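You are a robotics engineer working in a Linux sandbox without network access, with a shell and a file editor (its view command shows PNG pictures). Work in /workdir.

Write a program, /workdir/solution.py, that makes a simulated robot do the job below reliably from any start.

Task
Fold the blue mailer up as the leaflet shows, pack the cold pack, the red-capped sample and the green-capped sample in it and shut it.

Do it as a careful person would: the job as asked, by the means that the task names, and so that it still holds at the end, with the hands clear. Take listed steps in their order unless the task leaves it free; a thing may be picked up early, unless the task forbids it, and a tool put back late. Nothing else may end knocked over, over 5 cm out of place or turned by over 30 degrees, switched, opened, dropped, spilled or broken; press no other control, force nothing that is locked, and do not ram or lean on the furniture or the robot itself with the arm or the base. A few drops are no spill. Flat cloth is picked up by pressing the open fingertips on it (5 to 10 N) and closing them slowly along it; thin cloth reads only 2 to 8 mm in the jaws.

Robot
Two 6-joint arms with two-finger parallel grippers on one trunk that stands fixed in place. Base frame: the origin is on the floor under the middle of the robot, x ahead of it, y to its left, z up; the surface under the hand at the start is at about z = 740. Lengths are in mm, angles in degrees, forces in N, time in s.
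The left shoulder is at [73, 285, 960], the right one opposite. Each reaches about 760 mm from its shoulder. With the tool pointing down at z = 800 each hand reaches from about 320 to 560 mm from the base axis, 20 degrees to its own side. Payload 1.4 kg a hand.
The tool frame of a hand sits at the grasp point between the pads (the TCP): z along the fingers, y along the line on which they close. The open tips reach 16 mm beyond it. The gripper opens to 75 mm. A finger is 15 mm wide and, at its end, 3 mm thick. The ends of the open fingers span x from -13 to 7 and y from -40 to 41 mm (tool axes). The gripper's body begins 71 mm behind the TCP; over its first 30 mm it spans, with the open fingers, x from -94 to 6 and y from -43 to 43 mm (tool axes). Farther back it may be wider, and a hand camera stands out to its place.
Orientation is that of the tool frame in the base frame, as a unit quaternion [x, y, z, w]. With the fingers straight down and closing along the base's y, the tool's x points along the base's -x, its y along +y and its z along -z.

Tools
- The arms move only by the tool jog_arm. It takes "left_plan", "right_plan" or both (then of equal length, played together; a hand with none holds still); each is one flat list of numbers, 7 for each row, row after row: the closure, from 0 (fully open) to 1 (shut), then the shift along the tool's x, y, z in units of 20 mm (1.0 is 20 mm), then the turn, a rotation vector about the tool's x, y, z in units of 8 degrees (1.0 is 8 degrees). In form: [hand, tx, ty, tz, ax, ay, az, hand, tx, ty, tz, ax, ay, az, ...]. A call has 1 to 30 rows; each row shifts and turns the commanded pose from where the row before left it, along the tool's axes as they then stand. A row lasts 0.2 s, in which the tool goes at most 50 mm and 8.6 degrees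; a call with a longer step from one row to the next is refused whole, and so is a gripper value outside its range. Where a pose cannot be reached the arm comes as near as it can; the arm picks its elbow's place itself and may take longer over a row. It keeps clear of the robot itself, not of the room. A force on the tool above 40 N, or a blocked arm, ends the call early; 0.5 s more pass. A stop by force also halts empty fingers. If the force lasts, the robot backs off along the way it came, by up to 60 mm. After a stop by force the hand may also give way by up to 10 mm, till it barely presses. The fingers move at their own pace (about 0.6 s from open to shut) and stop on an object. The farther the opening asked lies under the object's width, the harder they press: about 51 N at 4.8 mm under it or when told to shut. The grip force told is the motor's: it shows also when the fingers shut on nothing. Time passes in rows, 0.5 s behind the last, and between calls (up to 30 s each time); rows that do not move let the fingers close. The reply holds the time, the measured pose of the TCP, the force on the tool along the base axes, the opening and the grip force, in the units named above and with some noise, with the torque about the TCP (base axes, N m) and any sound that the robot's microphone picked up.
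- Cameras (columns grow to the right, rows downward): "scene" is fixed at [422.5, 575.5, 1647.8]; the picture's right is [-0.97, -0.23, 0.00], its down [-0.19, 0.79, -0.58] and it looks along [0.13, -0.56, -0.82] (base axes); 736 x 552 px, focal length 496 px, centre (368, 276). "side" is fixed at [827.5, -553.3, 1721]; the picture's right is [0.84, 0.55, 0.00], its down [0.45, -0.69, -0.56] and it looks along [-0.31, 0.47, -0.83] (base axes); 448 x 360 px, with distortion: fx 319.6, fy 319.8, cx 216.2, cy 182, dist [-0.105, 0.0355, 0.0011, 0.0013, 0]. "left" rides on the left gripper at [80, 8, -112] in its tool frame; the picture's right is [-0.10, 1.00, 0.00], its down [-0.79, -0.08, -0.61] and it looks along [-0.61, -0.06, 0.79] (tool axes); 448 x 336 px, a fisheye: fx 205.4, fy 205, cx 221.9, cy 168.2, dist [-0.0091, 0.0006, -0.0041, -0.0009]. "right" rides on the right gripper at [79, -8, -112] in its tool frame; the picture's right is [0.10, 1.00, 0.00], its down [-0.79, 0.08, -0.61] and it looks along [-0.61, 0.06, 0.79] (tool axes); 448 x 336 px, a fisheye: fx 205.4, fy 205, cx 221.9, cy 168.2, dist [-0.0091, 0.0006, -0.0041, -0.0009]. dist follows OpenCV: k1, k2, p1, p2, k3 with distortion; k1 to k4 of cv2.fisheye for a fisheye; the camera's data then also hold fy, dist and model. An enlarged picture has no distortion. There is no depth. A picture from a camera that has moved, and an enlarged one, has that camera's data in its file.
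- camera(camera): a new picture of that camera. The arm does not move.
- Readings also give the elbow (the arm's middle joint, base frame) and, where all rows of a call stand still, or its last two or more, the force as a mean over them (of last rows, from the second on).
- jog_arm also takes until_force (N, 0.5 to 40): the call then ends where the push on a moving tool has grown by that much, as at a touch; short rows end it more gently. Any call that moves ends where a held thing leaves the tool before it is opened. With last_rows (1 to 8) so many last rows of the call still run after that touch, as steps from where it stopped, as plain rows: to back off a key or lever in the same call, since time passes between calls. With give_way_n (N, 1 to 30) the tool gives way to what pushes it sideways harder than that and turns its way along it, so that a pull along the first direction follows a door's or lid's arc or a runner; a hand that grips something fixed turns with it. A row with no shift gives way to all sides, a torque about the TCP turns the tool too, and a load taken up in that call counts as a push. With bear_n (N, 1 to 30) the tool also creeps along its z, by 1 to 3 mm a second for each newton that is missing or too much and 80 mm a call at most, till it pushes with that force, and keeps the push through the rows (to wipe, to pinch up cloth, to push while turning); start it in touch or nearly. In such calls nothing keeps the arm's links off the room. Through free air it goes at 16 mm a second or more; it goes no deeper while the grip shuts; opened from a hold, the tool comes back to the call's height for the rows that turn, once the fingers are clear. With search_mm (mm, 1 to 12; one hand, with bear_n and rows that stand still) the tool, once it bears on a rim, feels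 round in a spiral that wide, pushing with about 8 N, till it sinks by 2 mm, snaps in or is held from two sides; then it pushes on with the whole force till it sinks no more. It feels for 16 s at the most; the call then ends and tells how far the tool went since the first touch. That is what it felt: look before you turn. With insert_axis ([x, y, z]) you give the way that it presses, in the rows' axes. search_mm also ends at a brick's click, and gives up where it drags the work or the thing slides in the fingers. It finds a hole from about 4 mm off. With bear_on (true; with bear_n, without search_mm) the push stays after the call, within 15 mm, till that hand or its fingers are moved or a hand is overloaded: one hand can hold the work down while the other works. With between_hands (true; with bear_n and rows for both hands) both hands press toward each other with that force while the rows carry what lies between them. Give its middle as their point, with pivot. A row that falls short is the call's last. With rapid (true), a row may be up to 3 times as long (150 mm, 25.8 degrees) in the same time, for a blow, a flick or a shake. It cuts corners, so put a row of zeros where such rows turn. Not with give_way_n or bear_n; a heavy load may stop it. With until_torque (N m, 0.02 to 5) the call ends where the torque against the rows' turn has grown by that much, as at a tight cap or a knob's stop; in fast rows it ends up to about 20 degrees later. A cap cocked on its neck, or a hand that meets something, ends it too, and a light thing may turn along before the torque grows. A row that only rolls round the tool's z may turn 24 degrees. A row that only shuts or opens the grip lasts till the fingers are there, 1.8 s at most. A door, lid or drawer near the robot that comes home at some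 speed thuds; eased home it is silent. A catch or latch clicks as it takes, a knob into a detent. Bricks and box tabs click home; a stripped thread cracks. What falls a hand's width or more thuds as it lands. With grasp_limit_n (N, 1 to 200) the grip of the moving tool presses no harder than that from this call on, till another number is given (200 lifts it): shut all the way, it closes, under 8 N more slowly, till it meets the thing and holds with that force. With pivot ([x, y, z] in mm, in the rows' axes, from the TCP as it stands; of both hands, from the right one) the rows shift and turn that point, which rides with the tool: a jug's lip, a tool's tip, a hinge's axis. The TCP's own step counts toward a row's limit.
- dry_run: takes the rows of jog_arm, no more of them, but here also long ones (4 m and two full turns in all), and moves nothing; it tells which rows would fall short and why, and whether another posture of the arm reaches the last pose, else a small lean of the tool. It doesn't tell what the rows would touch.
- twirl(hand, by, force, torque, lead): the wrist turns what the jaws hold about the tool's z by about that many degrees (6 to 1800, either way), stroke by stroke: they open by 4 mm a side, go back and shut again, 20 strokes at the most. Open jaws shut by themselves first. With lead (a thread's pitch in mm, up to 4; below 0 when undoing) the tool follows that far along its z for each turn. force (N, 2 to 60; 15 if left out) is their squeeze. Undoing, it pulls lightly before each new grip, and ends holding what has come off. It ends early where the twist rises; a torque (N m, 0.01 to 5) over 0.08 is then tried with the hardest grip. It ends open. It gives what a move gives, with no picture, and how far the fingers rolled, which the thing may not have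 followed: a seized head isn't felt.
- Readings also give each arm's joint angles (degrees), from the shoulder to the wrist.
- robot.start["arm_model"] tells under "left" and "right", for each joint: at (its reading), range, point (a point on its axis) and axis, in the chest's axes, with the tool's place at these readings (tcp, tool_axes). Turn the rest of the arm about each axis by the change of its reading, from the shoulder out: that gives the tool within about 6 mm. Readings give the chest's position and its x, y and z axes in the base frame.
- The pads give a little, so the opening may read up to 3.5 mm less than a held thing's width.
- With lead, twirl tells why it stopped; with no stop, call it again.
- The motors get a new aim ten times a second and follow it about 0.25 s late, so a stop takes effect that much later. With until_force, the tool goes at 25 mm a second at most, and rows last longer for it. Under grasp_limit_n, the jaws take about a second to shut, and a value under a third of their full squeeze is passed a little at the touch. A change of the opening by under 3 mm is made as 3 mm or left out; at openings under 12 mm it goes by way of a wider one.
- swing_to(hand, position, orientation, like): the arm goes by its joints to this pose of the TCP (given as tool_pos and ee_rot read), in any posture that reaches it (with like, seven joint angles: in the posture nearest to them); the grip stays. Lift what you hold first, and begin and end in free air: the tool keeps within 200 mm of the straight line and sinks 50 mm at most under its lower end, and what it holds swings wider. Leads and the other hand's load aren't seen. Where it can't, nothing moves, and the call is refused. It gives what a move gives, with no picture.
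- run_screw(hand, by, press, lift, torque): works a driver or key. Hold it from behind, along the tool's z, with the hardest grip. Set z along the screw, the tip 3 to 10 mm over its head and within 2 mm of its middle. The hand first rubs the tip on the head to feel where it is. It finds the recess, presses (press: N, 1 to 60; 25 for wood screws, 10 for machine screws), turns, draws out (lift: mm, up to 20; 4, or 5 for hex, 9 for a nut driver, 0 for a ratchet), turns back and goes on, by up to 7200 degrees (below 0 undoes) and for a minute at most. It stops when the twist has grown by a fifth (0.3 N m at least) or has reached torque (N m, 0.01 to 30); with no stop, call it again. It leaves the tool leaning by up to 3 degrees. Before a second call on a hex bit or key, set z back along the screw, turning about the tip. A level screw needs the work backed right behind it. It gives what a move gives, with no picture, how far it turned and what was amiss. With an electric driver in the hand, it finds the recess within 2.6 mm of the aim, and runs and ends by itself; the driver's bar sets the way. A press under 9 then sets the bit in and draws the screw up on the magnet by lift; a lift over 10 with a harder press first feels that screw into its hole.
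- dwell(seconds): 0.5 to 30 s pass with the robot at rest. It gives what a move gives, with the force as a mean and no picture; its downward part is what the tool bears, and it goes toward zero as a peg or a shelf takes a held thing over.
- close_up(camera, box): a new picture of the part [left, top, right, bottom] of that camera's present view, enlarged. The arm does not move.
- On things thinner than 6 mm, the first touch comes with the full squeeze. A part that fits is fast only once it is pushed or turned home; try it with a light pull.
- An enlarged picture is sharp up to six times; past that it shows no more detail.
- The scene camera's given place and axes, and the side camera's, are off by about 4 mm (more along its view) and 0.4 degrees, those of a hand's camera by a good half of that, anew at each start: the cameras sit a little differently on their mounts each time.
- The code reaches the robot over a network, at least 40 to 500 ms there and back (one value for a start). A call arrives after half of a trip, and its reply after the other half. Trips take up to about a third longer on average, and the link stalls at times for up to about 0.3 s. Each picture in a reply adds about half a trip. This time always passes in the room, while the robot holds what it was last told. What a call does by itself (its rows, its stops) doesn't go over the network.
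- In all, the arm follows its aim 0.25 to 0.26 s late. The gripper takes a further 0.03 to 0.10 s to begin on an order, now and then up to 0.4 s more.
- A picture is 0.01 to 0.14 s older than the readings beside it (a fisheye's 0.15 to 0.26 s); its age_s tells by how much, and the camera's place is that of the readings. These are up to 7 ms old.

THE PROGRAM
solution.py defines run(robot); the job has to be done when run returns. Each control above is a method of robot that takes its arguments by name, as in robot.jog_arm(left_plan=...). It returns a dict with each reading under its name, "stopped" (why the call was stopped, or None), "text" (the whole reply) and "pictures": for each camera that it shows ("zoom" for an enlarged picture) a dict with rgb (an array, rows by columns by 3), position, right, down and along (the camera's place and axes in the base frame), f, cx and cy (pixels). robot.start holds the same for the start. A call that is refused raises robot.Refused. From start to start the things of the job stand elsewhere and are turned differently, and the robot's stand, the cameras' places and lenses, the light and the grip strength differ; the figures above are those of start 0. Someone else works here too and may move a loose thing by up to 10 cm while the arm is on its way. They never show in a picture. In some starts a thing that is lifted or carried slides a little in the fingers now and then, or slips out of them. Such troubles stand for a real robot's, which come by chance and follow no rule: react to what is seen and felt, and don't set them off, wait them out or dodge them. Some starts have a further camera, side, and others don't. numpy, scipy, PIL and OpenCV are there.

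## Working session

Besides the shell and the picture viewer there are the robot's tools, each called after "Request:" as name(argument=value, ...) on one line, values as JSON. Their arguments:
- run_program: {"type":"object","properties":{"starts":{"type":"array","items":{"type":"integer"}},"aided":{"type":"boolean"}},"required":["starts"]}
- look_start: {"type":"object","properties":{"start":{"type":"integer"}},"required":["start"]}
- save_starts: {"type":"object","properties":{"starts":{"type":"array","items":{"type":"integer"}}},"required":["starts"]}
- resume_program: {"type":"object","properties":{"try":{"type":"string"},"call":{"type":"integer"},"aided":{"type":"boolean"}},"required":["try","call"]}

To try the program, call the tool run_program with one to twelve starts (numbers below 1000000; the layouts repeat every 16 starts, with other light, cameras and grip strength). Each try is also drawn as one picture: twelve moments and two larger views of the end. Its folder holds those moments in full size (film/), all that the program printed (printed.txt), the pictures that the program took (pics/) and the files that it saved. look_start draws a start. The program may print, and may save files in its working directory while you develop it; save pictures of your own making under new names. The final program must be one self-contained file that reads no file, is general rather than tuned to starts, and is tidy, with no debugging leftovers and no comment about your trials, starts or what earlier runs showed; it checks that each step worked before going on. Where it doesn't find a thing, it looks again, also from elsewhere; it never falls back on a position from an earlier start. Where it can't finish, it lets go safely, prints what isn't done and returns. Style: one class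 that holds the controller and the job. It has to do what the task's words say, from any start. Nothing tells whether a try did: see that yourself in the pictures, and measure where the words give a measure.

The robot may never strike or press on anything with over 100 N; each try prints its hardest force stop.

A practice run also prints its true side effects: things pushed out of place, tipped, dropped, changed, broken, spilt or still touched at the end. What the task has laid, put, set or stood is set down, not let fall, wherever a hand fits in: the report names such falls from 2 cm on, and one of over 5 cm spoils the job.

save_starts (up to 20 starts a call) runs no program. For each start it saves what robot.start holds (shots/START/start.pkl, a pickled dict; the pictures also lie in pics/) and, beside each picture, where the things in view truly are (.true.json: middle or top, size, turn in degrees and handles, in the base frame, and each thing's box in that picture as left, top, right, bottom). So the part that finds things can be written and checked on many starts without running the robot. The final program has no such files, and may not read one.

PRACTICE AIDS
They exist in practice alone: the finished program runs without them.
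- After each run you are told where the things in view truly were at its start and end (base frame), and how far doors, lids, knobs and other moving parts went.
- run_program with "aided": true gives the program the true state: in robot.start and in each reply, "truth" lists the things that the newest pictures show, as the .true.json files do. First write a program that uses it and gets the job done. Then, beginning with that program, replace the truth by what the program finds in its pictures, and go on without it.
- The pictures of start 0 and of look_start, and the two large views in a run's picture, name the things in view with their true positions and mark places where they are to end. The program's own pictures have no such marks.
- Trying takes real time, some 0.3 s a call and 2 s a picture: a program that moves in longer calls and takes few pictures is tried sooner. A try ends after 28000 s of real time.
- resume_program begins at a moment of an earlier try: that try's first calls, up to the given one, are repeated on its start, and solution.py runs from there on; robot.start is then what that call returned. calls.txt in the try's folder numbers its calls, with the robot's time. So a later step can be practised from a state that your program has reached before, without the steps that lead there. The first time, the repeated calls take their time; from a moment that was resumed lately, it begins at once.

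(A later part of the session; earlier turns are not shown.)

```bash
cd /workdir && cat src/a_geometry.py src/b_arms.py
```

```text
"""Fold the blue mailer, pack the cold pack and both samples in it, and shut it.

Lengths are in mm, angles in degrees, forces in N and torques in N mm. The box frame has its origin on the table under
the middle of the mailer's floor, x toward the lid, y to the left and z up. The arms are soft, so each aim carries the
wrench that the hand is to exert there, and the command is set beyond the aim by as much as that wrench bends the arm.
"""
import re
from collections import namedtuple
from contextlib import suppress
from functools import lru_cache, partial
from operator import itemgetter

import cv2
import numpy as np
from numpy.linalg import norm
from scipy.optimize import least_squares
from scipy.spatial import cKDTree
from scipy.spatial.transform import Rotation

HANDS = ("left", "right")
SIDE = {"left": 1, "right": -1}
OTHER = {"left": "right", "right": "left"}
TABLE = 740.0
Aim = namedtuple("Aim", "tip axes gap wrench", defaults=(0, np.zeros(6)))


def vec(*values):
    return np.array(values, float)


def unit(v):
    return v / (norm(v, axis=-1, keepdims=True) + 1e-12)


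def dot(a, b):
    return np.sum(a * b, -1)


def cos(degrees):
    return np.cos(np.radians(degrees))


def sin(degrees):
    return np.sin(np.radians(degrees))


def turn(v):
    """Rotation matrix of a rotation vector in degrees."""
    return cv2.Rodrigues(np.radians(v))[0]


def turn_of(R):
    """Rotation vector, in degrees, of a matrix or a stack of them."""
    return np.degrees(Rotation.from_matrix(R).as_rotvec())


def about(axis, degrees):
    """Rotation, or a stack of them, about a coordinate axis."""
    i, j = (axis + 1) % 3, (axis + 2) % 3
    R = np.zeros(np.shape(degrees) + (3, 3))
    R[..., axis, axis] = 1
    R[..., i, i] = R[..., j, j] = cos(degrees)
    R[..., j, i], R[..., i, j] = sin(degrees), -sin(degrees)
    return R


def apply(R, v):
    return (R @ np.asarray(v, float)[..., None])[..., 0]


def between(make, *keys):
    """The aims that a function makes of values running evenly from each key to the next."""
    keys = np.array(keys, float)
    return [make(*(a + (b - a) * t)) for a, b in zip(keys, keys[1:]) for t in np.linspace(0, 1, 6)[1:]]


X, Y, Z = 0, 1, 2
AHEAD, LEFT, UP = np.eye(3)
DOWN = np.diag([-1.0, 1.0, -1.0])
TIP = vec(0, 0, 16)

# The arm with its upper arm upright and its forearm and tool pointing ahead.
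JOINT_AXES = (Z, Y, Y, Y, Z, X)
LINKS = vec([20, 0, 41], [0, 0, 264], [245, 0, 60], [74, 0, 0], [35.3, 0, 0], [131, 0, -44])
FLANGE = vec([0, 0, 1], [0, 1, 0], [-1, 0, 0])
LOW, HIGH = vec(-148, -88, -88, -88, -88, -118), vec(148, 118, 85, 88, 88, 118)
STIFFNESS = np.radians(vec(80, 80, 80, 10, 10, 10) * 1000)
# An arm's errors: joint offsets, shift and turn of its base, shift and turn of its camera, wrist sag and backlash.
USUAL_ERRORS = np.r_[np.zeros(18), .6, .18, .05, .08]
ERROR_SPREAD = np.r_[[3] * 6, [6] * 3, [1] * 3, [4] * 3, [.3] * 3, .4, .06, .04, .04]
BACKLASH = [19, 20, 20, 21, 21, 21]
USUAL_FRICTION = vec(.22, .9, .55, .5, .5, .45)
# The hand's corners must stay ahead of the trunk's beam or above it.
BEAM_FRONT, BEAM_TOP = 186, 892
CORNERS = vec([0, 0, 0], [82, 0, -130], *[[x, y, -90] for x in (-94, 6) for y in (-43, 43)])

# Where the box stands best for folding (to either side of the middle) and for shutting.
WORK_PLACE, SHUT_PLACE = vec(415, 60), vec(435, 0)
# The things to pack: length, width and height.
PACK, RED, GREEN = "cold pack", "red-capped sample", "green-capped sample"
SIZES = {PACK: (90, 52, 16), RED: (88, 46, 17), GREEN: (88, 46, 17)}
CARRIER = {PACK: "left", RED: "right", GREEN: "right"}
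CARRY_PITCH, GRIP = 27, vec(-7, 0, 7)
SEEN = .55

# Postures from which a hand views the flat blank: place in the box frame (y toward its own side), rise, roll and pitch.
POSTURES = ((-40, 130, 130, 85, -20, 10), (-90, 170, 80, 60, 0, 10), (-70, 40, 100, 80, 0, 0), (-110, 30, 110, 65, -80, 10),
            (10, 90, 120, 85, 35, 10), (-80, 90, 100, 90, 0, 30), (20, 230, 90, 80, -50, 15), (-60, 40, 170, 70, -70, 30),
            (0, -10, 100, 70, 15, 5), (50, 150, 90, 60, -25, 0), (-80, 150, 150, 50, 0, 20), (-10, 290, 100, 90, -70, 20))


def forward(hand, q):
    """Nominal tool place and axes at joint angles (or a stack of them), with each joint's place and axis."""
    p, R, joints = vec(60, 300 * SIDE[hand], 919) + 0 * q[..., :3], np.eye(3), []
    for i, axis in enumerate(JOINT_AXES):
        R = R @ about(axis, q[..., i])
        joints.append((p, R[..., axis]))
        p = p + R @ LINKS[i]
    return p, R @ FLANGE, joints


def inverse(hand, p, R):
    """Nominal joint angles of a tool pose (or a stack of them), and by how many degrees they keep within reach."""
    wrist = p - apply(R, (44, 0, 166.3)) - (60, 300 * SIDE[hand], 960)
    yaw = np.degrees(np.arctan2(wrist[..., 1], wrist[..., 0]))
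    M = about(Z, -yaw) @ R @ FLANGE.T
    pitch = (np.degrees(np.arctan2(-M[..., 2, 0], M[..., 0, 0])) + 115) % 360 - 115
    sway = np.degrees(np.arcsin(np.clip(M[..., 1, 0], -1, 1)))
    roll = np.degrees(np.arctan2(-M[..., 1, 2], M[..., 1, 1]))
    out, up = norm(wrist[..., :2], axis=-1) - 20 - 74 * cos(pitch), wrist[..., 2] + 74 * sin(pitch)
    upper, fore = norm(LINKS[1]), norm(LINKS[2])
    stretch = (out ** 2 + up ** 2 - upper ** 2 - fore ** 2) / (2 * upper * fore)
    bend = np.degrees(np.arccos(np.clip(stretch, -1, 1)))
    shoulder = np.degrees(np.arctan2(out, up) - np.arctan2(fore * sin(bend), upper + fore * cos(bend)))
    elbow = bend - np.degrees(np.arctan2(LINKS[2, 0], LINKS[2, 2]))
    q = np.stack([yaw, shoulder, elbow, pitch - shoulder - elbow, sway, roll], -1)
    room = np.minimum(np.minimum(q - LOW, HIGH - q).min(-1), bend - 12 - 500 * np.maximum(stretch - 1, 0))
    return q, room


def levers(hand, q):
    """Torque at each joint for each unit of force and torque at the fingertips."""
    p, R, joints = forward(hand, q)
    tip = p + apply(R, TIP)
    return np.stack([np.concatenate([np.cross(axis, tip - place), axis], -1) for place, axis in joints], -2)


def sag(hand, q):
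    """How the gripper's weight loads the wrist's joints."""
    p, R, joints = forward(hand, q)
    weight, load = p + apply(R, (-40, 0, -90)), np.zeros(q.shape)
    for i in (3, 4):
        load[..., i] = dot(np.cross(weight - joints[i][0], -UP), joints[i][1]) / 150
    return load


def tool(along, camera):
    """Tool axes with the fingers along one direction and the camera toward another."""
    z = unit(vec(*along))
    x = unit(vec(*camera) - z * (vec(*camera) @ z))
    return np.array([x, np.cross(z, x), z]).T


def side_tool(side, rise, roll=0, pitch=0):
    """Tool axes that come in from one side at this rise; roll turns the camera inward, pitch points the fingers ahead."""
    return about(Y, -pitch) @ about(X, -side * (90 - rise)) @ about(Z, side * roll) @ DOWN


def extent(R, direction):
    """How far the shut fingertips stand out from their middle in a direction."""
    return 5.75 * abs(R[:, 0] @ direction) + 2 * abs(R[:, 1] @ direction)


@lru_cache(None)
def hand_balls(hand, gap):
    """The gripper as balls (x, y, z, radius) in tool axes, from the fingertips."""
    balls = [(x, y, -90, 13) for x in np.linspace(-84, -4, 6) for y in np.linspace(-33, 33, 5)]
    balls += [(-44, 0, z, 30) for z in range(-116, -190, -18)]
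    balls += [(x, 8 * SIDE[hand], -130, 7) for x in range(-10, 70, 10)] + [(82, 8 * SIDE[hand], -130, 17)]
    for back in (1, 7, 14, 22, 31, 41, 51, 61, 70):
        blade, half = np.interp(back, (0, 51, 61, 68), (-5.5, -52, -70, -95)), np.interp(back, (0, 29, 71), (1.5, 3, 11.5))
        for x in np.linspace(blade + half, 6 - half, 2 + int(-blade / 11)):
            balls += [(x, finger * (gap / 2 + half), -back, half) for finger in (1, -1)]
    return np.array(balls)


# The blank as it lies flat: each panel's parent, its crease (a point and the axis) and its outline, counterclockwise.
PANELS = {
    "floor": (None, None, None, [(-61.5, -98.3), (61.5, -98.3), (61.5, 98.3), (-61.5, 98.3)]),
    "front": ("floor", (-61.5, 0), (0, 1), [(-61.5, 95.6), (-134.4, 95.6), (-134.4, 11), (-126.6, 7.8), (-123.4, 0),
                                            (-126.6, -7.8), (-134.4, -11), (-134.4, -95.6), (-61.5, -95.6)]),
    "back": ("floor", (61.5, 0), (0, -1), [(61.5, -95.6), (134.5, -95.6), (134.5, 95.6), (61.5, 95.6)]),
    "lid": ("back", (134.5, 0), (0, -1), [(134.5, -88), (255.5, -88), (255.5, 88), (134.5, 88)]),
    "tuck": ("lid", (255.5, 0), (0, -1), [(255.5, -83.6), (300, -83.6), (316, -77), (322.4, -61), (322.4, 61), (316, 77),
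                                          (300, 83.6), (255.5, 83.6)]),
    **{(name, side): (parent if parent in ("floor", "front", "back", "lid") else (parent, side), (0, y * side), (side, 0),
                      [(u, v * side) for u, v in outline[::side]])
       for side in (1, -1) for name, parent, y, outline in (
           ("front ear", "front", 95, [(-65, 95), (-69, 152.4), (-116, 152.4), (-130.4, 127.6), (-132.8, 95)]),
           ("back ear", "back", 95, [(132.8, 95), (130.4, 127.6), (116, 152.4), (69, 152.4), (65, 95)]),
           ("wing", "lid", 88, [(248.8, 88), (226.8, 152.4), (189.6, 152.4), (167, 135.6), (151, 119.6), (142, 105.6),
                                (138.4, 88)]),
           ("outer", "floor", 98.3, [(62.8, 98.3), (62.8, 171.3), (-62.8, 171.3), (-62.8, 98.3)]),
           ("top", "outer", 171.3, [(60, 171.3), (60, 178), (-60, 178), (-60, 171.3)]),
           ("inner", "top", 178, [(59, 178), (56, 250), (44, 250), (44, 253), (21, 253), (21, 250), (-21, 250), (-21, 253),
                                  (-44, 253), (-44, 250), (-56, 250), (-59, 178)]))}}
NAMES = list(PANELS)
CHART_CORNER = vec(-140, -260)


def lie(panel, folds):
    """Rotation and shift that take a panel's middle plane from the flat blank to its place in the box frame."""
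    parent, point, axis, _ = PANELS[panel]
    if parent is None:
        return np.eye(3), vec(0, 0, 1.5)
    R, shift = lie(parent, folds)
    Q, point = turn(vec(*axis, 0) * folds.get(panel, 0)), vec(*point, 0)
    return R @ Q, shift + R @ (point - Q @ point)


def folded(folds):
    """The rotations and the shifts of all panels."""
    return tuple(map(np.array, zip(*(lie(panel, folds) for panel in NAMES))))


def crease(stiffness, angle, rest=0):
    """Torque that holds a crease at an angle."""
    return stiffness * max(0, min(angle - rest, .38 * angle + 3.5))


def chart():
    """A map of the flat blank, in millimetres, of the panel that each point belongs to."""
    owner = np.full((520, 470), -1, np.int16)
    for k, panel in enumerate(NAMES):
        cv2.fillPoly(owner, [np.round((PANELS[panel][3] - CHART_CORNER - .5) * 8).astype(np.int32)], k, shift=3)
    return owner


CHART = chart()


def owner(points):
    cell = np.clip(points[..., :2] - CHART_CORNER, 0, (469, 519)).astype(int)
    return CHART[cell[..., 1], cell[..., 0]]


def rims(spacing=7):
    """Points along all outlines: their panels, places, outward directions, and whether the card is cut there."""
    found = []
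    for k, panel in enumerate(NAMES):
        corners = [vec(*corner, 0) for corner in PANELS[panel][3]]
        joined = [i for i, name in enumerate(NAMES) if name == PANELS[panel][0] or PANELS[name][0] == panel]
        for a, b in zip(corners, corners[1:] + corners[:1]):
            count, out = round(norm(b - a) / spacing), unit(np.cross(b - a, UP))
            for i in range(count):
                point = a + (b - a) * (i + .5) / count
                found.append((k, point, out, owner(point + 2 * out) not in joined))
    return tuple(map(np.array, zip(*found)))


RIM_PANEL, RIM_POINT, RIM_OUT, RIM_CUT = rims()
FACE_POINT = np.array([p for p in np.mgrid[-131:322:9, -247:250:9, 0:1].reshape(3, -1).T if owner(p) >= 0], float)
FACE_PANEL = owner(FACE_POINT)


def first_hit(eye, points, turns, shifts):
    """Where the rays from an eye to points first meet a panel, as a share of the way there; infinite if nowhere."""
    start, way = np.einsum("kji,kj->ki", turns, eye - shifts)[:, None], (points - eye) @ turns
    share = -start[..., 2] / (way[..., 2] + 1e-9)
    met = (owner(start + share[..., None] * way) == np.arange(len(NAMES))[:, None]) & (share > 0)
    return np.where(met, share, np.inf).min(0)


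def footprint(name):
    """Points that cover a thing's place on the table, from its middle."""
    return np.mgrid[-.5:.5:13j, -.5:.5:7j, 0:1].reshape(3, -1).T * SIZES[name]


@lru_cache(None)
def stencils(name, yaw):
    """Weights, 2 mm to the cell, for a thing's shape against its surroundings and for where its colour lies."""
    u, v = np.tensordot(about(Z, -yaw)[:2, :2], np.mgrid[-60:61:2, -60:61:2][::-1], 1)
    length, width, _ = SIZES[name]

    def block(start, end, half, more=0):
        return np.clip((np.minimum(np.minimum(u - start, end - u), half - abs(v)) + more) / 3 + .5, 0, 1)

    parts = [(-length / 2, length / 2, width / 2)] if name == PACK else [(-length / 2, 26, width / 2), (26, length / 2, 10)]
    shape, wider = (np.max([block(*part, more) for part in parts], 0) for more in (0, 8))
    mark = block(*parts[-1], -2)
    return np.float32(shape / shape.sum() - .8 * (wider - shape) / (wider - shape).sum()), np.float32(mark / mark.sum())


def project(lens, seen):
    """Pixels of points given in a camera's axes."""
    if lens.get("model") == "fisheye":
        radius = norm(seen[..., :2], axis=-1) + 1e-9
        angle = np.minimum(np.arctan2(radius, seen[..., 2]), 1.6)
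        scale = angle * np.polyval([*lens["dist"][::-1], 1], angle ** 2) / radius
    else:
        scale = 1 / np.maximum(seen[..., 2], 1)
    return seen[..., :2] * scale[..., None] * (lens["f"], lens.get("fy", lens["f"])) + (lens["cx"] - .5, lens["cy"] - .5)


def sample(image, pixels):
    """An image's values at rows of pixels; zero outside it."""
    return cv2.remap(image, pixels.astype(np.float32), None, cv2.INTER_LINEAR)


class Mailer:
    """The controller of both arms, the tracker of the mailer, and the job."""

    def __init__(self, robot):
        self.robot, self.now, self.sounds = robot, robot.start, ""
        self.errors = {hand: USUAL_ERRORS.copy() for hand in HANDS}
        self.friction = {hand: USUAL_FRICTION.copy() for hand in HANDS}
        self.droop = {hand: np.zeros(6) for hand in HANDS}
        self.command, self.wanted, self.slip, self.goal, self.mount = {}, {}, {}, {}, {}
        self.centre, self.yaw, self.folds = vec(400, 0, TABLE), 0.0, dict.fromkeys(NAMES[1:], 0.0)
        self.near = self.far = self.load = self.calibrated = None
        self.things, self.packed = {}, {}
        for hand in HANDS:
            self.settle(hand, 75)
            (p, R), picture = self.reading(hand), robot.start["pictures"][hand]
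            self.mount[hand] = (R.T @ (picture["position"] - p) - TIP,
                                R.T @ np.array([picture[axis] for axis in ("right", "down", "along")]).T)

    # The arms

    def reading(self, hand):
        return vec(*self.now[hand + "_tool_pos"]), Rotation.from_quat(self.now[hand + "_ee_rot"]).as_matrix()

    def angles(self, hand):
        return inverse(hand, *self.reading(hand))[0]

    def opening(self, hand):
        return self.now[hand + "_finger_gap"]

    def model(self, hand, q, slip, errors=None):
        """Where the fingertips and the tool's axes truly are at joint readings q, reached in the directions of slip."""
        e = self.errors[hand] if errors is None else errors
        p, R, _ = forward(hand, q + e[:6] + e[18] * sag(hand, q) - slip * e[BACKLASH])
        Q, middle = turn(e[9:12]), vec(400, 0, TABLE)
        return apply(Q, p + apply(R, TIP) - middle) + middle + e[6:9], Q @ R

    def pose(self, hand):
        return self.model(hand, self.angles(hand), self.slip[hand])

    def solve(self, hand, aims):
        """Joint readings that put a hand at aims, and the room that they leave to its limits and to the trunk."""
        tips, axes, e = np.array([aim.tip for aim in aims]), np.array([aim.axes for aim in aims]), self.errors[hand]
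        Q, middle = turn(e[9:12]), vec(400, 0, TABLE)
        q, room = inverse(hand, (tips - apply(axes, TIP) - middle - e[6:9]) @ Q + middle, Q.T @ axes)
        q = q - e[:6] - e[18] * sag(hand, q)
        p, R, _ = forward(hand, q)
        corners = p[:, None] + (CORNERS + TIP) @ R.transpose(0, 2, 1)
        beam = np.maximum(corners[..., 0] - BEAM_FRONT, corners[..., 2] - BEAM_TOP).min(1)
        return q, np.min([room + 8, inverse(hand, p, R)[1], beam / 2], 0)

    def room(self, hand, *aims):
        return self.solve(hand, aims)[1].min()

    def settle(self, hand, gap):
        """Take the measured pose for the commanded one, as the robot does after a stop."""
        self.command[hand], self.wanted[hand], self.slip[hand] = self.reading(hand), self.angles(hand), np.zeros(6)
        self.goal[hand] = Aim(*self.pose(hand), gap)

    def spaced(self, speed, paths):
        """Paths of aims cut into equally many steps, each short enough for one row."""
        last, steps = self.goal, {hand: [] for hand in paths}
        for k in range(max(map(len, paths.values()))):
            ahead = {hand: path[min(k, len(path) - 1)] for hand, path in paths.items()}
            swing = {hand: turn_of(last[hand].axes.T @ ahead[hand].axes) for hand in paths}
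            count = max(int(np.ceil(max(norm(ahead[hand].tip - last[hand].tip) / (speed * .2), .5,
                                        norm(ahead[hand].wrench[:3] - last[hand].wrench[:3]) / 2.5,
                                        norm(swing[hand]) / min(6, speed / 5)) - 1e-6)) for hand in paths)
            for hand in paths:
                a, b = last[hand], ahead[hand]
                steps[hand] += [Aim(a.tip + (b.tip - a.tip) * t, a.axes @ turn(swing[hand] * t), a.gap + (b.gap - a.gap) * t,
                                    a.wrench + (b.wrench - a.wrench) * t) for t in np.arange(1, count + 1) / count]
            last = ahead
        return steps

    def rows(self, hand, aims):
        """One row for each aim, allowing for the wrench and the joints' friction, each with the state that it leaves."""
        q, room = self.solve(hand, aims)
        if room.min() < 1:
            raise RuntimeError(f"the {hand} hand cannot reach {aims[room.argmin()].tip.round()}")
        q = q + apply(levers(hand, q), [aim.wrench for aim in aims]) / STIFFNESS
        wanted, slip, (p, R), rows = self.wanted[hand], self.slip[hand], self.command[hand], []
        for angles, aim in zip(q, aims):
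            slip, wanted = np.clip(slip + (angles - wanted) / .15, -1, 1), angles
            beyond = slip * (self.friction[hand] + self.errors[hand][BACKLASH]) + self.droop[hand]
            place, axes, _ = forward(hand, np.clip(angles + beyond, LOW, HIGH))
            shift, swing = R.T @ (place - p), turn_of(R.T @ axes)
            shift, swing = unit(shift) * min(norm(shift), 49), unit(swing) * min(norm(swing), 8.5)
            p, R = p + R @ shift, R @ turn(swing)
            rows.append(([1 - aim.gap / 75, *shift / 20, *swing / 8], (wanted, slip, (p, R), aim)))
        return rows

    def move(self, speed, paths, grip=None, stops=2):
        """Take hands through their paths of aims; after a stop, go on from where they are."""
        steps = self.spaced(speed, paths)
        plans = {hand: self.rows(hand, aims) for hand, aims in steps.items()}
        count = len(next(iter(plans.values())))
        size = int(np.ceil(count / np.ceil(count / 30)))
        for first in range(0, count, size):
            part = {hand: rows[first:first + size] for hand, rows in plans.items()}
            call = {hand + "_plan": [float(x) for row, _ in rows for x in row] for hand, rows in part.items()}
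            self.now = self.robot.jog_arm(**call, **({"grasp_limit_n": grip} if grip else {}))
            self.sounds += "".join(re.findall("heard:.*", self.now["text"]))
            if self.now["stopped"]:
                row = re.search(r"row (\d+)", self.now["stopped"])
                done = min(count - 1, first + (int(row[1]) - 1 if row else 0))
                rest = {hand: steps[hand][done:] if hand in steps else [self.goal[hand]] for hand in HANDS}
                for hand in HANDS:
                    self.settle(hand, rest[hand][0].gap)
                if not stops:
                    raise RuntimeError("the arms were " + self.now["stopped"])
                return self.move(speed, rest, grip, stops - 1)
            for hand, rows in part.items():
                self.wanted[hand], self.slip[hand], self.command[hand], self.goal[hand] = rows[-1][1]

    def go(self, hand, speed, *aims, grip=None):
        self.move(speed, {hand: aims}, grip)

    def braced(self, hand, speed, *aims):
        """Move one hand while the other, which holds the box down, takes up its push."""
        held = self.goal[OTHER[hand]]
        self.move(speed, {hand: aims, OTHER[hand]: [held._replace(wrench=np.r_[-.8 * aim.wrench[:2], held.wrench[2:]])
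                                                    for aim in aims]})

    def press_to(self, hand, aim, direction):
        """Push harder or softer along a direction until the fingertips are at the aim."""
        direction = self.axes @ direction
        for _ in range(3):
            short = (aim.tip - self.pose(hand)[0]) @ direction
            if abs(short) < 1:
                break
            lever = levers(hand, self.angles(hand))[:, :3] @ direction
            more = np.clip(short / np.radians(lever @ (lever / STIFFNESS)), -2, 2)
            aim = aim._replace(wrench=aim.wrench + np.r_[direction * more, 0, 0, 0])
            self.braced(hand, 60, aim)

    def wait(self, seconds):
        self.now = self.robot.dwell(seconds=seconds)
        self.sounds += "".join(re.findall("heard:.*", self.now["text"]))

    def pinch(self, hand, aim, grip=30):
        """Shut the fingers at an aim, and tell whether there is card between them."""
        self.go(hand, 40, aim, grip=grip)
        self.wait(.6)
        return .8 < self.opening(hand) < 7

    def let_go(self, hand, gap, back=45):
        """Take the load off a hand, open it, and draw it back along its fingers."""
        self.go(hand, 60, self.shifted(hand), *[self.shifted(hand, gap=gap)] * 4, self.shifted(hand, back=back, gap=gap))

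    def lift_off(self, hand, height=14):
        self.go(hand, 60, self.shifted(hand), self.shifted(hand, UP * height))

    # Aims and routes

    @property
    def axes(self):
        return about(Z, self.yaw)

    def at(self, place, axes, gap=0, force=(0, 0, 0), torque=(0, 0, 0), finger=0):
        """An aim given in the box frame; with finger 1 or -1 the place is that of one fingertip."""
        offset = axes[:, 1] * finger * gap / 2
        wrench = np.r_[self.axes @ force, self.axes @ (torque + np.cross(offset, force))]
        return Aim(self.centre + self.axes @ (place - offset), self.axes @ axes, gap, wrench)

    def shifted(self, hand, shift=(0, 0, 0), back=0, gap=None):
        """A hand's present aim without its wrench, shifted in the box's axes and drawn back along the fingers."""
        tip, axes, present, _ = self.goal[hand]
        return Aim(tip + self.axes @ shift - axes[:, 2] * back, axes, present if gap is None else gap)

    def eased(self, hand, aim):
        """An aim, with the fingers leaning away from the shoulder as far as it takes to reach it."""
        axis = unit(np.cross(aim.tip - vec(60, 300 * SIDE[hand], 0), UP))
        aims = [aim._replace(axes=turn(axis * lean) @ aim.axes) for lean in range(0, 60, 3)]
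        return aims[np.argmax(np.minimum(self.solve(hand, aims)[1], 9))]

    def easiest(self, hand, make, choices):
        """The first choice whose aims are well within reach, or else the one that leaves the most room."""
        return max(choices, key=lambda choice: min(12, self.room(hand, *make(choice))))

    def balls(self, hand, aims, arm=True):
        """The gripper, and the arm, at each of some aims as balls: their middles and radii."""
        local = [hand_balls(hand, 3 * round(aim.gap / 3)) for aim in aims]
        middles, radii = np.array([aim.tip + ball[:, :3] @ aim.axes.T for aim, ball in zip(aims, local)]), local[0][:, 3]
        if arm:
            joints = [place[:, None] for place, _ in forward(hand, self.solve(hand, aims)[0])[2][1:5]]
            share = np.linspace(0, 1, 9)[:, None]
            middles = np.concatenate([middles, *(a + (b - a) * share for a, b in zip(joints, joints[1:]))], 1)
            radii = np.r_[radii, [40] * 27]
        return middles, radii

    def clearance(self, hand, aims):
        """How far a hand at each of some aims keeps from the box and the table, and a third as far from the other arm."""
        turns, shifts = folded(self.folds)
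        card = self.centre + (apply(turns[FACE_PANEL], FACE_POINT) + shifts[FACE_PANEL]) @ self.axes.T
        middles, radii = self.balls(hand, aims)
        (others,), other_radii = self.balls(OTHER[hand], [self.goal[OTHER[hand]]])
        gaps = [cKDTree(card).query(middles)[0] - 3 - radii, middles[..., 2] - TABLE - radii]
        for group in (other_radii < 20, other_radii >= 20):
            apart, nearest = cKDTree(others[group]).query(middles)
            gaps.append((apart - other_radii[group][nearest] - radii) / 3)
        return np.min(gaps, (0, 2))

    def leg(self, hand, a, b):
        """Aims from a to b with the joints turning evenly, and the fingertips on a straight line where that is in reach."""
        p, q = self.solve(hand, (a, b))[0]
        shares = np.linspace(0, 1, 2 + int(max(abs(q - p).max() / 6, norm(b.tip - a.tip) / 25)))[1:-1]
        curved = [Aim(*self.model(hand, p + (q - p) * t, np.zeros(6)), a.gap + (b.gap - a.gap) * t) for t in shares] + [b]
        straight = [aim._replace(tip=a.tip + (b.tip - a.tip) * t) for t, aim in zip(shares, curved)] + [b]
        return straight if self.room(hand, *straight) > 2 else curved

    def travel(self, hand, aim, speed=250, margin=18):
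        """Go through free air to an aim, by the first of several routes that keeps clear of everything."""
        if self.goal[hand].wrench[2] < -3:
            self.lift_off(hand)
        start, best = self.shifted(hand), (-np.inf, None)
        ends = np.minimum(self.clearance(hand, (start, aim)) - 3, margin)
        for height, out in ((0, 0), (70, 0), (110, 0), (150, 0), (150, 70), (190, 0), (110, 150), (190, 150), (240, 80), (300, 0)):
            over = [self.eased(hand, end._replace(tip=end.tip + (0, out * SIDE[hand], max(0, TABLE + height - end.tip[2]))))
                    for end in (start, aim)]
            for stops in ([start, *over, aim], [start, over[1], aim], [start, over[0], aim])[:3 if height else 1]:
                route = [step for a, b in zip(stops, stops[1:]) if norm(b.tip - a.tip) > 1 or b is aim
                         for step in self.leg(hand, a, b)]
                tips = np.array([step.tip for step in route])
                needed = np.minimum(*(least + norm(tips - end.tip, axis=1) / 6 for least, end in zip(ends, (start, aim))))
                spare = min((self.clearance(hand, route) - np.minimum(needed, margin)).min(), 50 * (self.room(hand, *route) - 2))
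                best = max(best, (spare, route), key=lambda pair: pair[0])
                if spare >= 0:
                    return self.go(hand, speed, *route)
        if best[0] < -12:
            raise RuntimeError(f"the {hand} hand finds no free way to {aim.tip.round()}")
        self.go(hand, speed / 2, *best[1])

    def park(self, hand):
        """Put a hand out of the way, from where its camera overlooks the box."""
        side = SIDE[hand]
        tip = vec(self.centre[0] - 40, self.centre[1] + 290 * side, TABLE + 140)
        if norm(tip - self.goal[hand].tip) > 15:
            self.travel(hand, self.eased(hand, Aim(tip, side_tool(side, 75, roll=-50, pitch=10), self.goal[hand].gap)))
```

```bash
cd /workdir && cat src/c_eyes.py dev.py
```

```text
    # Seeing the mailer

    def camera_pose(self, hand, tip, axes, errors=None):
        e, (place, frame) = self.errors[hand] if errors is None else errors, self.mount[hand]
        return tip + apply(axes, place + e[12:15]), axes @ turn(e[15:18]) @ frame

    def view(self, hand):
        """A picture from a hand's camera, with its true pose, its blue parts, and the parts that the arms leave free."""
        picture = self.robot.camera(camera=hand)["pictures"][hand]
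        eye, frame = self.camera_pose(hand, *self.pose(hand))
        colour = cv2.GaussianBlur(picture["rgb"].astype(np.float32), (0, 0), .6)
        free = np.zeros(colour.shape[:2], np.float32)
        cv2.circle(free, (round(picture["cx"]), round(picture["cy"])), round(picture["f"] * 1.04), 1, -1)
        for arm in HANDS:
            (middles,), radii = self.balls(arm, [Aim(*self.pose(arm), self.opening(arm))], arm != hand)
            seen = (middles - eye) @ frame
            sizes = picture["f"] * (radii + (4 if arm == hand else 7)) / norm(seen, axis=1)
            for pixel, size in zip(project(picture, seen)[seen[:, 2] > 15], sizes[seen[:, 2] > 15]):
                cv2.circle(free, tuple(pixel.round().astype(int).tolist()), round(size), 0, -1)
        blueness = np.log((colour[..., 2] + 5) / (colour[..., 0] + 5))
        return dict(lens=picture, eye=eye, frame=frame, colour=colour, red=colour[..., 0].copy(), free=free,
                    blue=np.clip((blueness - .12) / .25, 0, 1), slack=1 + norm(self.goal[hand].wrench[:3]) / 4)

    def showing(self, view, folds):
        """The rim points that a view should show: which, where on the card, at what pixels, facing which way in the
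        picture, and whether as a pale cut edge before other card rather than as the outline against the table."""
        turns, shifts = folded(folds)
        eye, frame = (view["eye"] - self.centre) @ self.axes, self.axes.T @ view["frame"]
        R = turns[RIM_PANEL]
        point, out, normal = apply(R, RIM_POINT) + shifts[RIM_PANEL], apply(R, RIM_OUT), R[..., 2]
        distance, ray = norm(point - eye, axis=1), unit(point - eye)
        across = unit(np.cross(np.cross(out, normal), ray))
        across *= np.sign(dot(across, out))[:, None]
        lift, step = 1.5 * np.sign(dot(normal, across)), across * (4 * distance / view["lens"]["f"])[:, None]
        corner = point + normal * lift[:, None]
        own, inside, outside = (first_hit(eye, p, turns, shifts) for p in (point - 2 * out, corner - 3 * across - step, corner + step))
        line = np.isfinite(outside)
        shown = (own > 1 - 2.5 / distance) & np.isfinite(inside) & (~line | RIM_CUT & (dot(out, ray) < -.3))
        lift[line] = 0
        pixel, along, beyond = (project(view["lens"], (point + normal * lift[:, None] + way - eye) @ frame)
                                for way in (0, np.cross(out, normal), across))
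        facing = unit((along - pixel)[:, ::-1] * (1, -1))
        facing *= np.sign(dot(facing, beyond - pixel))[:, None]
        shown &= sample(view["free"], pixel[None])[0] > .9
        return RIM_PANEL[shown], (RIM_POINT + UP * lift[:, None])[shown], pixel[shown], facing[shown], line[shown]

    @staticmethod
    def strengths(view, pixel, facing, line, width):
        """How strongly the picture shows each expected rim at offsets across it, and these offsets."""
        offsets = np.arange(-width - 4, width + 4.1, .5)
        if not len(pixel):
            return np.zeros((0, len(offsets) - 16)), offsets[8:-8]
        strip = pixel[:, None] + offsets[:, None] * facing[:, None]
        red, blue, free = (sample(view[name], strip) for name in ("red", "blue", "free"))

        def moved(values, pixels):
            return values[:, 8 + int(2 * pixels):len(offsets) - 8 + int(2 * pixels)]

        step = (moved(red, .5) - moved(red, -.5)) / (moved(red, 3) + 10) * (1 - moved(blue, 3))
        step *= moved(red, 3) > 1.5 * moved(red, -4)
        ridge = (moved(red, 0) - np.maximum(moved(red, -3), moved(red, 3))) / (moved(red, 0) + 10) * moved(blue, 4) * .6
        return np.where(line[:, None], ridge, step) * moved(blue, -4) * moved(free, 0), offsets[8:-8]

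    def support(self, views, folds, width=1.5):
        """For each panel, how many of its rim points the views bear out, and how many they should show."""
        found, expected = np.zeros(len(NAMES)), np.zeros(len(NAMES))
        for view in views:
            panel, _, pixel, facing, line = self.showing(view, folds)
            strength = self.strengths(view, pixel, facing, line, width)[0].max(1)
            found += np.bincount(panel, np.clip(strength / .12, 0, 1), len(NAMES))
            expected += np.bincount(panel, minlength=len(NAMES))
        return found, expected

    def fit(self, views, widths, spread, roam=15):
        """Fit the box's place, the folds named in spread, and each camera's small errors to the rims in the views."""
        names, count = list(spread), 3 + len(spread)
        scale = np.r_[roam, roam, roam / 3, [spread[name] for name in names],
                      *(view["slack"] * vec(1, 1, 1, .25, .25, .25) for view in views)]
        x, start = np.zeros(len(scale)), (self.centre, self.yaw, dict(self.folds), [(v["eye"], v["frame"]) for v in views])

        def assume(values):
            self.centre, self.yaw = start[0] + (*values[:2], 0), start[1] + values[2]
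            self.folds = {**start[2], **{name: start[2][name] + values[3 + i] for i, name in enumerate(names)}}
            for view, (eye, frame), error in zip(views, start[3], values[count:].reshape(-1, 6)):
                view["eye"], view["frame"] = eye + error[:3], turn(error[3:]) @ frame

        def misses(values):
            assume(values)
            turns, shifts = folded(self.folds)
            parts = []
            for view, (panel, point, target, facing) in zip(views, matches):
                place = self.centre + (apply(turns[panel], point) + shifts[panel]) @ self.axes.T
                parts.append(dot(target - project(view["lens"], (place - view["eye"]) @ view["frame"]), facing))
            return np.concatenate(parts)

        for width in widths:
            matches = []
            for view in views:
                panel, point, pixel, facing, line = self.showing(view, self.folds)
                strength, offsets = self.strengths(view, pixel, facing, line, width)
                peak = offsets[np.argmax(strength * (1 - .4 * abs(offsets) / width), 1)]
                weight = np.maximum(strength, 1e-6) ** 2 * (abs(offsets - peak[:, None]) < 1.6)
                target, good = pixel + facing * (weight @ offsets / weight.sum(1))[:, None], strength.max(1) > .07
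                matches.append((panel[good], point[good], target[good], facing[good]))
            miss = misses(x)
            slopes = np.array([(miss - misses(x + nudge)) / .02 for nudge in np.eye(len(x)) * .02]).T
            for _ in range(3):
                miss = misses(x)
                weighted = slopes.T / (1 + (miss / (.3 + width / 4)) ** 2) ** 2 / (1 + width / 4)
                x = x + np.linalg.solve(weighted @ slopes + np.diag(scale ** -2.), weighted @ miss - x / scale ** 2)
            assume(x)

    def search(self, views, reach, turning):
        """Put the box where, within a reach and a turn of where it was, the most of it falls on blue in the views."""
        turns, shifts = folded(self.folds)
        card = (apply(turns[FACE_PANEL], FACE_POINT) + shifts[FACE_PANEL])[::9]
        for reach, turning in ((reach, turning), (reach / 7, turning / 3)):
            steps = np.linspace(-reach, reach, 21)
            centres, best = self.centre + np.array([(x, y, 0) for x in steps for y in steps]), (-np.inf,)
            for yaw in self.yaw + np.linspace(-turning, turning, 9):
                places = centres[:, None] + card @ about(Z, yaw).T
                score = sum(sample((view["blue"] - .6) * view["free"], project(view["lens"], (places - view["eye"]) @ view["frame"]))
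                            for view in views).sum(1)
                best = max(best, (score.max(), tuple(centres[score.argmax()]), yaw))
            self.centre, self.yaw = vec(*best[1]), best[2]

    def track(self, views, ranges):
        """Fit the box to views, trying each fold in ranges over its range; tells what share of the rims then agree."""
        def agreement(name, angle):
            found, expected = self.support(views, {**self.folds, name: angle}, 2)
            return (found - .45 * expected).sum()

        self.fit(views, (12, 6, 3), {})
        for name, (least, _, most) in ranges.items():
            self.folds[name] = max(range(round(least), round(most) + 1, 3), key=partial(agreement, name))
        self.fit(views, (5, 3, 2), {name: 6 if name in ranges else 2 for name, angle in self.folds.items() if angle or name in ranges})
        found, expected = self.support(views, self.folds)
        return found.sum() / (expected.sum() + 10)

    def look(self, ranges=None):
        """Find the box's place and folds anew with both hands' cameras."""
        self.track([self.view(hand) for hand in HANDS], ranges or {})

    def calibrate(self):
        """Find the flat blank, and learn each arm's errors and friction from views of it in many postures."""
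        self.search([self.view(hand) for hand in HANDS], 220, 24)
        for hand in sorted(HANDS, key=lambda hand: -abs(self.goal[hand].tip[1])):
            self.park(hand)
        views, lags = {hand: [] for hand in HANDS}, {hand: [] for hand in HANDS}
        for hand in HANDS:
            side = SIDE[hand]
            for x, y, z, rise, roll, pitch in POSTURES:
                def posture(more):
                    return [self.at((x + more, y * side, z), side_tool(side, rise, roll, pitch + more / 2), 75)]

                aim, = posture(self.easiest(hand, posture, range(0, 80, 16)))
                if self.room(hand, aim) < 5:
                    continue
                self.travel(hand, aim)
                lags[hand].append((self.slip[hand], inverse(hand, *self.command[hand])[0] - self.angles(hand)))
                view = {**self.view(hand), "slack": 20}
                self.fit([view], (30, 30, 22, 14, 8, 4, 3, 3)[3 * (len(views[hand]) > 3):], {}, roam=.01)
                found, expected = (counts.sum() for counts in self.support([view], self.folds))
                if found > max(50, .55 * expected):
                    views[hand].append((self.angles(hand), self.slip[hand], (view["eye"] - self.centre) @ self.axes,
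                                        self.axes.T @ view["frame"]))
                    if len(views[hand]) in (1, 4):
                        self.learn_errors(views)
            self.park(hand)
            if len(views[hand]) < 7 or self.learn_errors(views) > 2.5:
                self.errors = {hand: USUAL_ERRORS.copy() for hand in HANDS}
                return
            slips, lag = map(np.array, zip(*lags[hand]))
            for joint, usual in enumerate(USUAL_FRICTION):
                terms = np.r_[np.c_[slips[:, joint], np.ones(len(slips))], np.eye(2)]
                self.friction[hand][joint], self.droop[hand][joint] = np.linalg.lstsq(terms, np.r_[lag[:, joint], usual, 0], rcond=None)[0]
        self.calibrated = True

    def learn_errors(self, views):
        """Fit both arms' errors and the blank's place to the cameras' poses as seen from the blank."""
        data = {hand: tuple(map(np.array, zip(*found))) for hand, found in views.items() if found}

        def misses(x):
            axes, parts = about(Z, x[2]), [(x[3:].reshape(2, -1) - USUAL_ERRORS) / ERROR_SPREAD]
            for hand, errors in zip(HANDS, x[3:].reshape(2, -1)):
                if hand in data:
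                    q, slip, eyes, frames = data[hand]
                    eye, frame = self.camera_pose(hand, *self.model(hand, q, slip, errors), errors)
                    swing = turn_of(axes @ frames @ frame.transpose(0, 2, 1))
                    shift = eyes @ axes.T + (*x[:2], TABLE) - eye + np.cross(np.radians(swing), frame[..., 2] * 150)
                    parts += [shift / .6, swing / .15]
            return np.concatenate([part.ravel() for part in parts])

        x = least_squares(misses, np.r_[self.centre[:2], self.yaw, *self.errors.values()], loss="soft_l1", f_scale=2,
                          x_scale=np.r_[5, 5, 1, ERROR_SPREAD, ERROR_SPREAD], ftol=1e-5, max_nfev=40).x
        self.centre, self.yaw, self.errors = vec(*x[:2], TABLE), x[2], dict(zip(HANDS, x[3:].reshape(2, -1)))
        for hand in HANDS:
            self.goal[hand] = Aim(*self.model(hand, self.wanted[hand], np.zeros(6)), self.goal[hand].gap)
        return np.sqrt(np.mean(misses(x)[2 * len(USUAL_ERRORS):] ** 2))

import pickle,sys,traceback,time,os
from mailer import *
from PIL import Image
np.set_printoptions(precision=1,suppress=True,linewidth=200)
TN={'front':'front wall','back':'back wall','lid':'lid','tuck':'tuck flap'}; SH={'front':'F','back':'B','lid':'lid','tuck':'tuck'}
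for _s,_n in((1,'left'),(-1,'right')):
    for a,b,c in(('front ear','front ear','fe'),('back ear','back ear','be'),('wing','lid wing','w'),('outer','outer wall','o'),('top','wall top','t'),('inner','inner wall','i')): TN[a,_s]=_n+' '+b; SH[a,_s]=_n[0]+c
def f(v,n=0): return '['+' '.join(f'{x:.{n}f}' for x in v)+']'
def where(k=2):
    w=[x.name for x in traceback.extract_stack() if x.filename.endswith('mailer.py') and x.name not in('until','go','braced','move','run','<lambda>','inspect')]
    return '/'.join(w[-k:])
class Spy:
    def __init__(s,robot,dev): s._r,s._d=robot,dev; s.Refused=robot.Refused; s.start=robot.start
    def __getattr__(s,name):
        def call(**k):
            r=getattr(s._r,name)(**k); s._d.calls+=1; s._d.heard(r); return r
        return call
class Dev(Mailer):
    trust=False
    def __init__(s,robot,load=None):
        s.log=open('log.txt','w'); s.calls=0; s.true={}; s.seen={}; s.tf=dict.fromkeys(TN,0.); s.shown=dict(s.tf); s.gauge=(0,0j); s.t=0; s.n=0; s.cams=dict(robot.start.get('pictures',{}))
        if load:
            s.__dict__.update(pickle.load(open(load,'rb'))); s.robot=Spy(robot,s)
        else: s.heard(robot.start); super().__init__(Spy(robot,s))
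    def save(s,name):
        pickle.dump({k:v for k,v in s.__dict__.items() if k not in('robot','log','n','trust')},open(name+'.pkl','wb')); s.p('saved',name,s.calls)
    def p(s,*a): print(f'{s.t:.0f}',*a,file=s.log,flush=True)
    def heard(s,r):
        s.t=r.get('time_s',s.t)
        if r.get('truth'):
            s.seen={x['name']:x for x in r['truth']}; s.true.update(s.seen)
            s.tf.update({k:s.seen['blue mailer '+n]['now'] for k,n in TN.items() if 'blue mailer '+n in s.seen})
        for l in r.get('text','').split('\n'):
            if r is not getattr(s,'_start',None) and re.search('stopped|heard|reach|refus',l): s.p('>>',l[:220])
    def true_box(s):
        t=s.seen; m=s.true['blue mailer']; P=[(0,0)]; Q=[m['centre'][:2]]
        for k,p in (('front wall',(-61.5,0)),('back wall',(61.5,0)),('left outer wall',(0,98.3)),('right outer wall',(0,-98.3))):
            if 'blue mailer '+k in t: P.append(p); Q.append(t['blue mailer '+k]['pivot'][:2])
        P,Q=np.array(P)@(1,1j),np.array(Q)@(1,1j); w=((Q-Q.mean())*(P-P.mean()).conj()).sum()+3000*np.exp(1j*np.radians(m['yaw']+90)); w/=abs(w); c=Q.mean()-w*P.mean()
        return s.mine((c.real,c.imag),np.degrees(np.angle(w)))
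    def mine(s,c,yaw):
        z=complex(*c[:2])*np.exp(1j*np.radians(s.gauge[0]))+s.gauge[1]; return vec(z.real,z.imag,TABLE),yaw+s.gauge[0]
    def changes(s):
        o=''
        for k,v in s.tf.items():
            if abs(v-s.shown[k])>1.5: o+=f' {SH[k]}={v:.0f}'; s.shown[k]=v
        m=s.true.get('blue mailer')
        if m:
            b=(*m['centre'],m['yaw']+90,m['tilt'])
            if abs(np.subtract(b,s.shown.get('b',0))).max()>1.5: o+=' box'+f(b); s.shown['b']=b
        for k in SIZES:
            m=s.true.get(k)
            if m:
                b=(*m['centre'],m['yaw'],m['tilt'])
                if abs(np.subtract(b,s.shown.get(k,0))).max()>2.5: o+=' '+k[:3]+f(b); s.shown[k]=b
        return o
    def move(s,speed,paths,grip=None,stops=2):
        super().move(speed,paths,grip,stops); o=where()
        for h in paths:
            p=s.pose(h)[0]; o+=f" {h[0]}{f((p-s.centre)@s.axes)} e{f((p-s.goal[h].tip)@s.axes)} g{s.opening(h):.0f}"
            if norm(s.goal[h].wrench[:3])>.3: o+=' F'+f(s.goal[h].wrench[:3]@s.axes)
            if norm(s.goal[h].wrench[:3])>17: o+=' N'+f(s.now[h+'_force'])
        s.p(o+s.changes())
    def wait(s,t):
        super().wait(t); s.p('wait',t,f([s.opening(h) for h in HANDS],1)+s.changes())
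    def learn_errors(s,views):
        r=super().learn_errors(views); s.p('cal',[len(v) for v in views.values()],f'{r:.2f}',s.centre,f'{s.yaw:.1f}'); return r
    def calibrate(s):
        super().calibrate()
        if s.seen:
            s.gauge=(0,0j); c,y=s.true_box(); s.gauge=(s.yaw-y,complex(*s.centre[:2])-complex(*c[:2])*np.exp(1j*np.radians(s.yaw-y))); s.p('gauge',s.centre-c,f'{s.yaw-y:.1f}')
        for h in HANDS: s.p(h,f(s.errors[h],1),f(s.friction[h],2),f(s.droop[h],2))
    def small(s,v): return dict(lens=v['lens'],eye=v['eye'],frame=v['frame'],slack=v['slack'],free=(v['free']>.5))
    def track(s,views,ranges):
        rec=dict(views=[s.small(v) for v in views],ranges=ranges,prior=(s.centre,s.yaw,dict(s.folds)),where=where(3),t=s.t); t0=time.process_time()
        r=super().track(views,ranges); rec['got']=(s.centre,s.yaw,dict(s.folds))
        o=f"LOOK {where(3)} {r:.2f} {time.process_time()-t0:.1f}s "
        if s.seen:
            c,y=s.true_box(); fresh=[k for k,n in TN.items() if 'blue mailer '+n in s.seen]; rec['truth']=(c,y,dict(s.tf),fresh,s.true['blue mailer'])
            o+=f"d{f((s.centre-c)[:2],1)} {s.yaw-y:.1f} "+' '.join(f"{SH[k]} {s.folds[k]:.0f}/{s.tf[k]:.0f}{'' if k in fresh else '?'}" for k in TN if k in ranges or (k in fresh and abs(s.folds[k]-s.tf[k])>5))
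            if s.trust: s.centre,s.yaw=c,y; s.folds.update({k:s.tf[k] for k in fresh})
        else: o+=f"{f(s.centre[:2])} {s.yaw:.1f} "+' '.join(f"{SH[k]} {s.folds[k]:.0f}" for k in ranges)
        s.p(o); s.n+=1; pickle.dump(rec,open(f'look{s.calls:03d}.pkl','wb')); return r
    def match(s,view,name,middle,reach):
        sc,c,yaw=r=super().match(view,name,middle,reach); o=f'MATCH {where(2)} {name[:3]} {sc:.2f} {f(c[:2])} {yaw}'
        if name in s.seen:
            tc,ty=s.mine(s.seen[name]['centre'],s.seen[name]['yaw']); k=180 if name==PACK else 360; o+=f" d{f((c-tc)[:2])} {(yaw-ty+k/2)%k-k/2:.0f}"
        s.p(o); pickle.dump(dict(view=s.small(view),args=(name,middle,reach),got=r,truth=s.seen.get(name) and (tc,ty)),open(f'match{s.calls:03d}.pkl','wb')); return r
    def cu(s,n,P=(0,0,30),w=200,c='scene'):
        if c not in s.cams: return
        cam=s.cams[c]; P=s.centre+s.axes@vec(*P); seen=np.array([cam[k] for k in('right','down','along')])@(P-cam['position']); u,v=project(cam,seen); w=w*cam['f']/seen[2]; H,W=cam['rgb'].shape[:2]
        r=s.robot.close_up(camera=c,box=[max(0,int(u-w)),max(0,int(v-w*.75)),min(W,int(u+w)),min(H,int(v+w*.75))])
        s.n+=1; Image.fromarray(r['pictures']['zoom']['rgb']).save(f'v{s.n:02d}_{n}.png')
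    def play(s,first=0,last=99):
        for k,(name,step) in enumerate(s.steps()):
            if not first<=k<=last: continue
            try: s.p('====',k,name); step(); s.save(f's{k+1}')
            except Exception as e:
                s.p('FAIL',k,repr(e),[(x.name,x.lineno) for x in traceback.extract_tb(e.__traceback__)][1:]); print('FAIL',k,e); s.cu('fail'); return False
        return True
```

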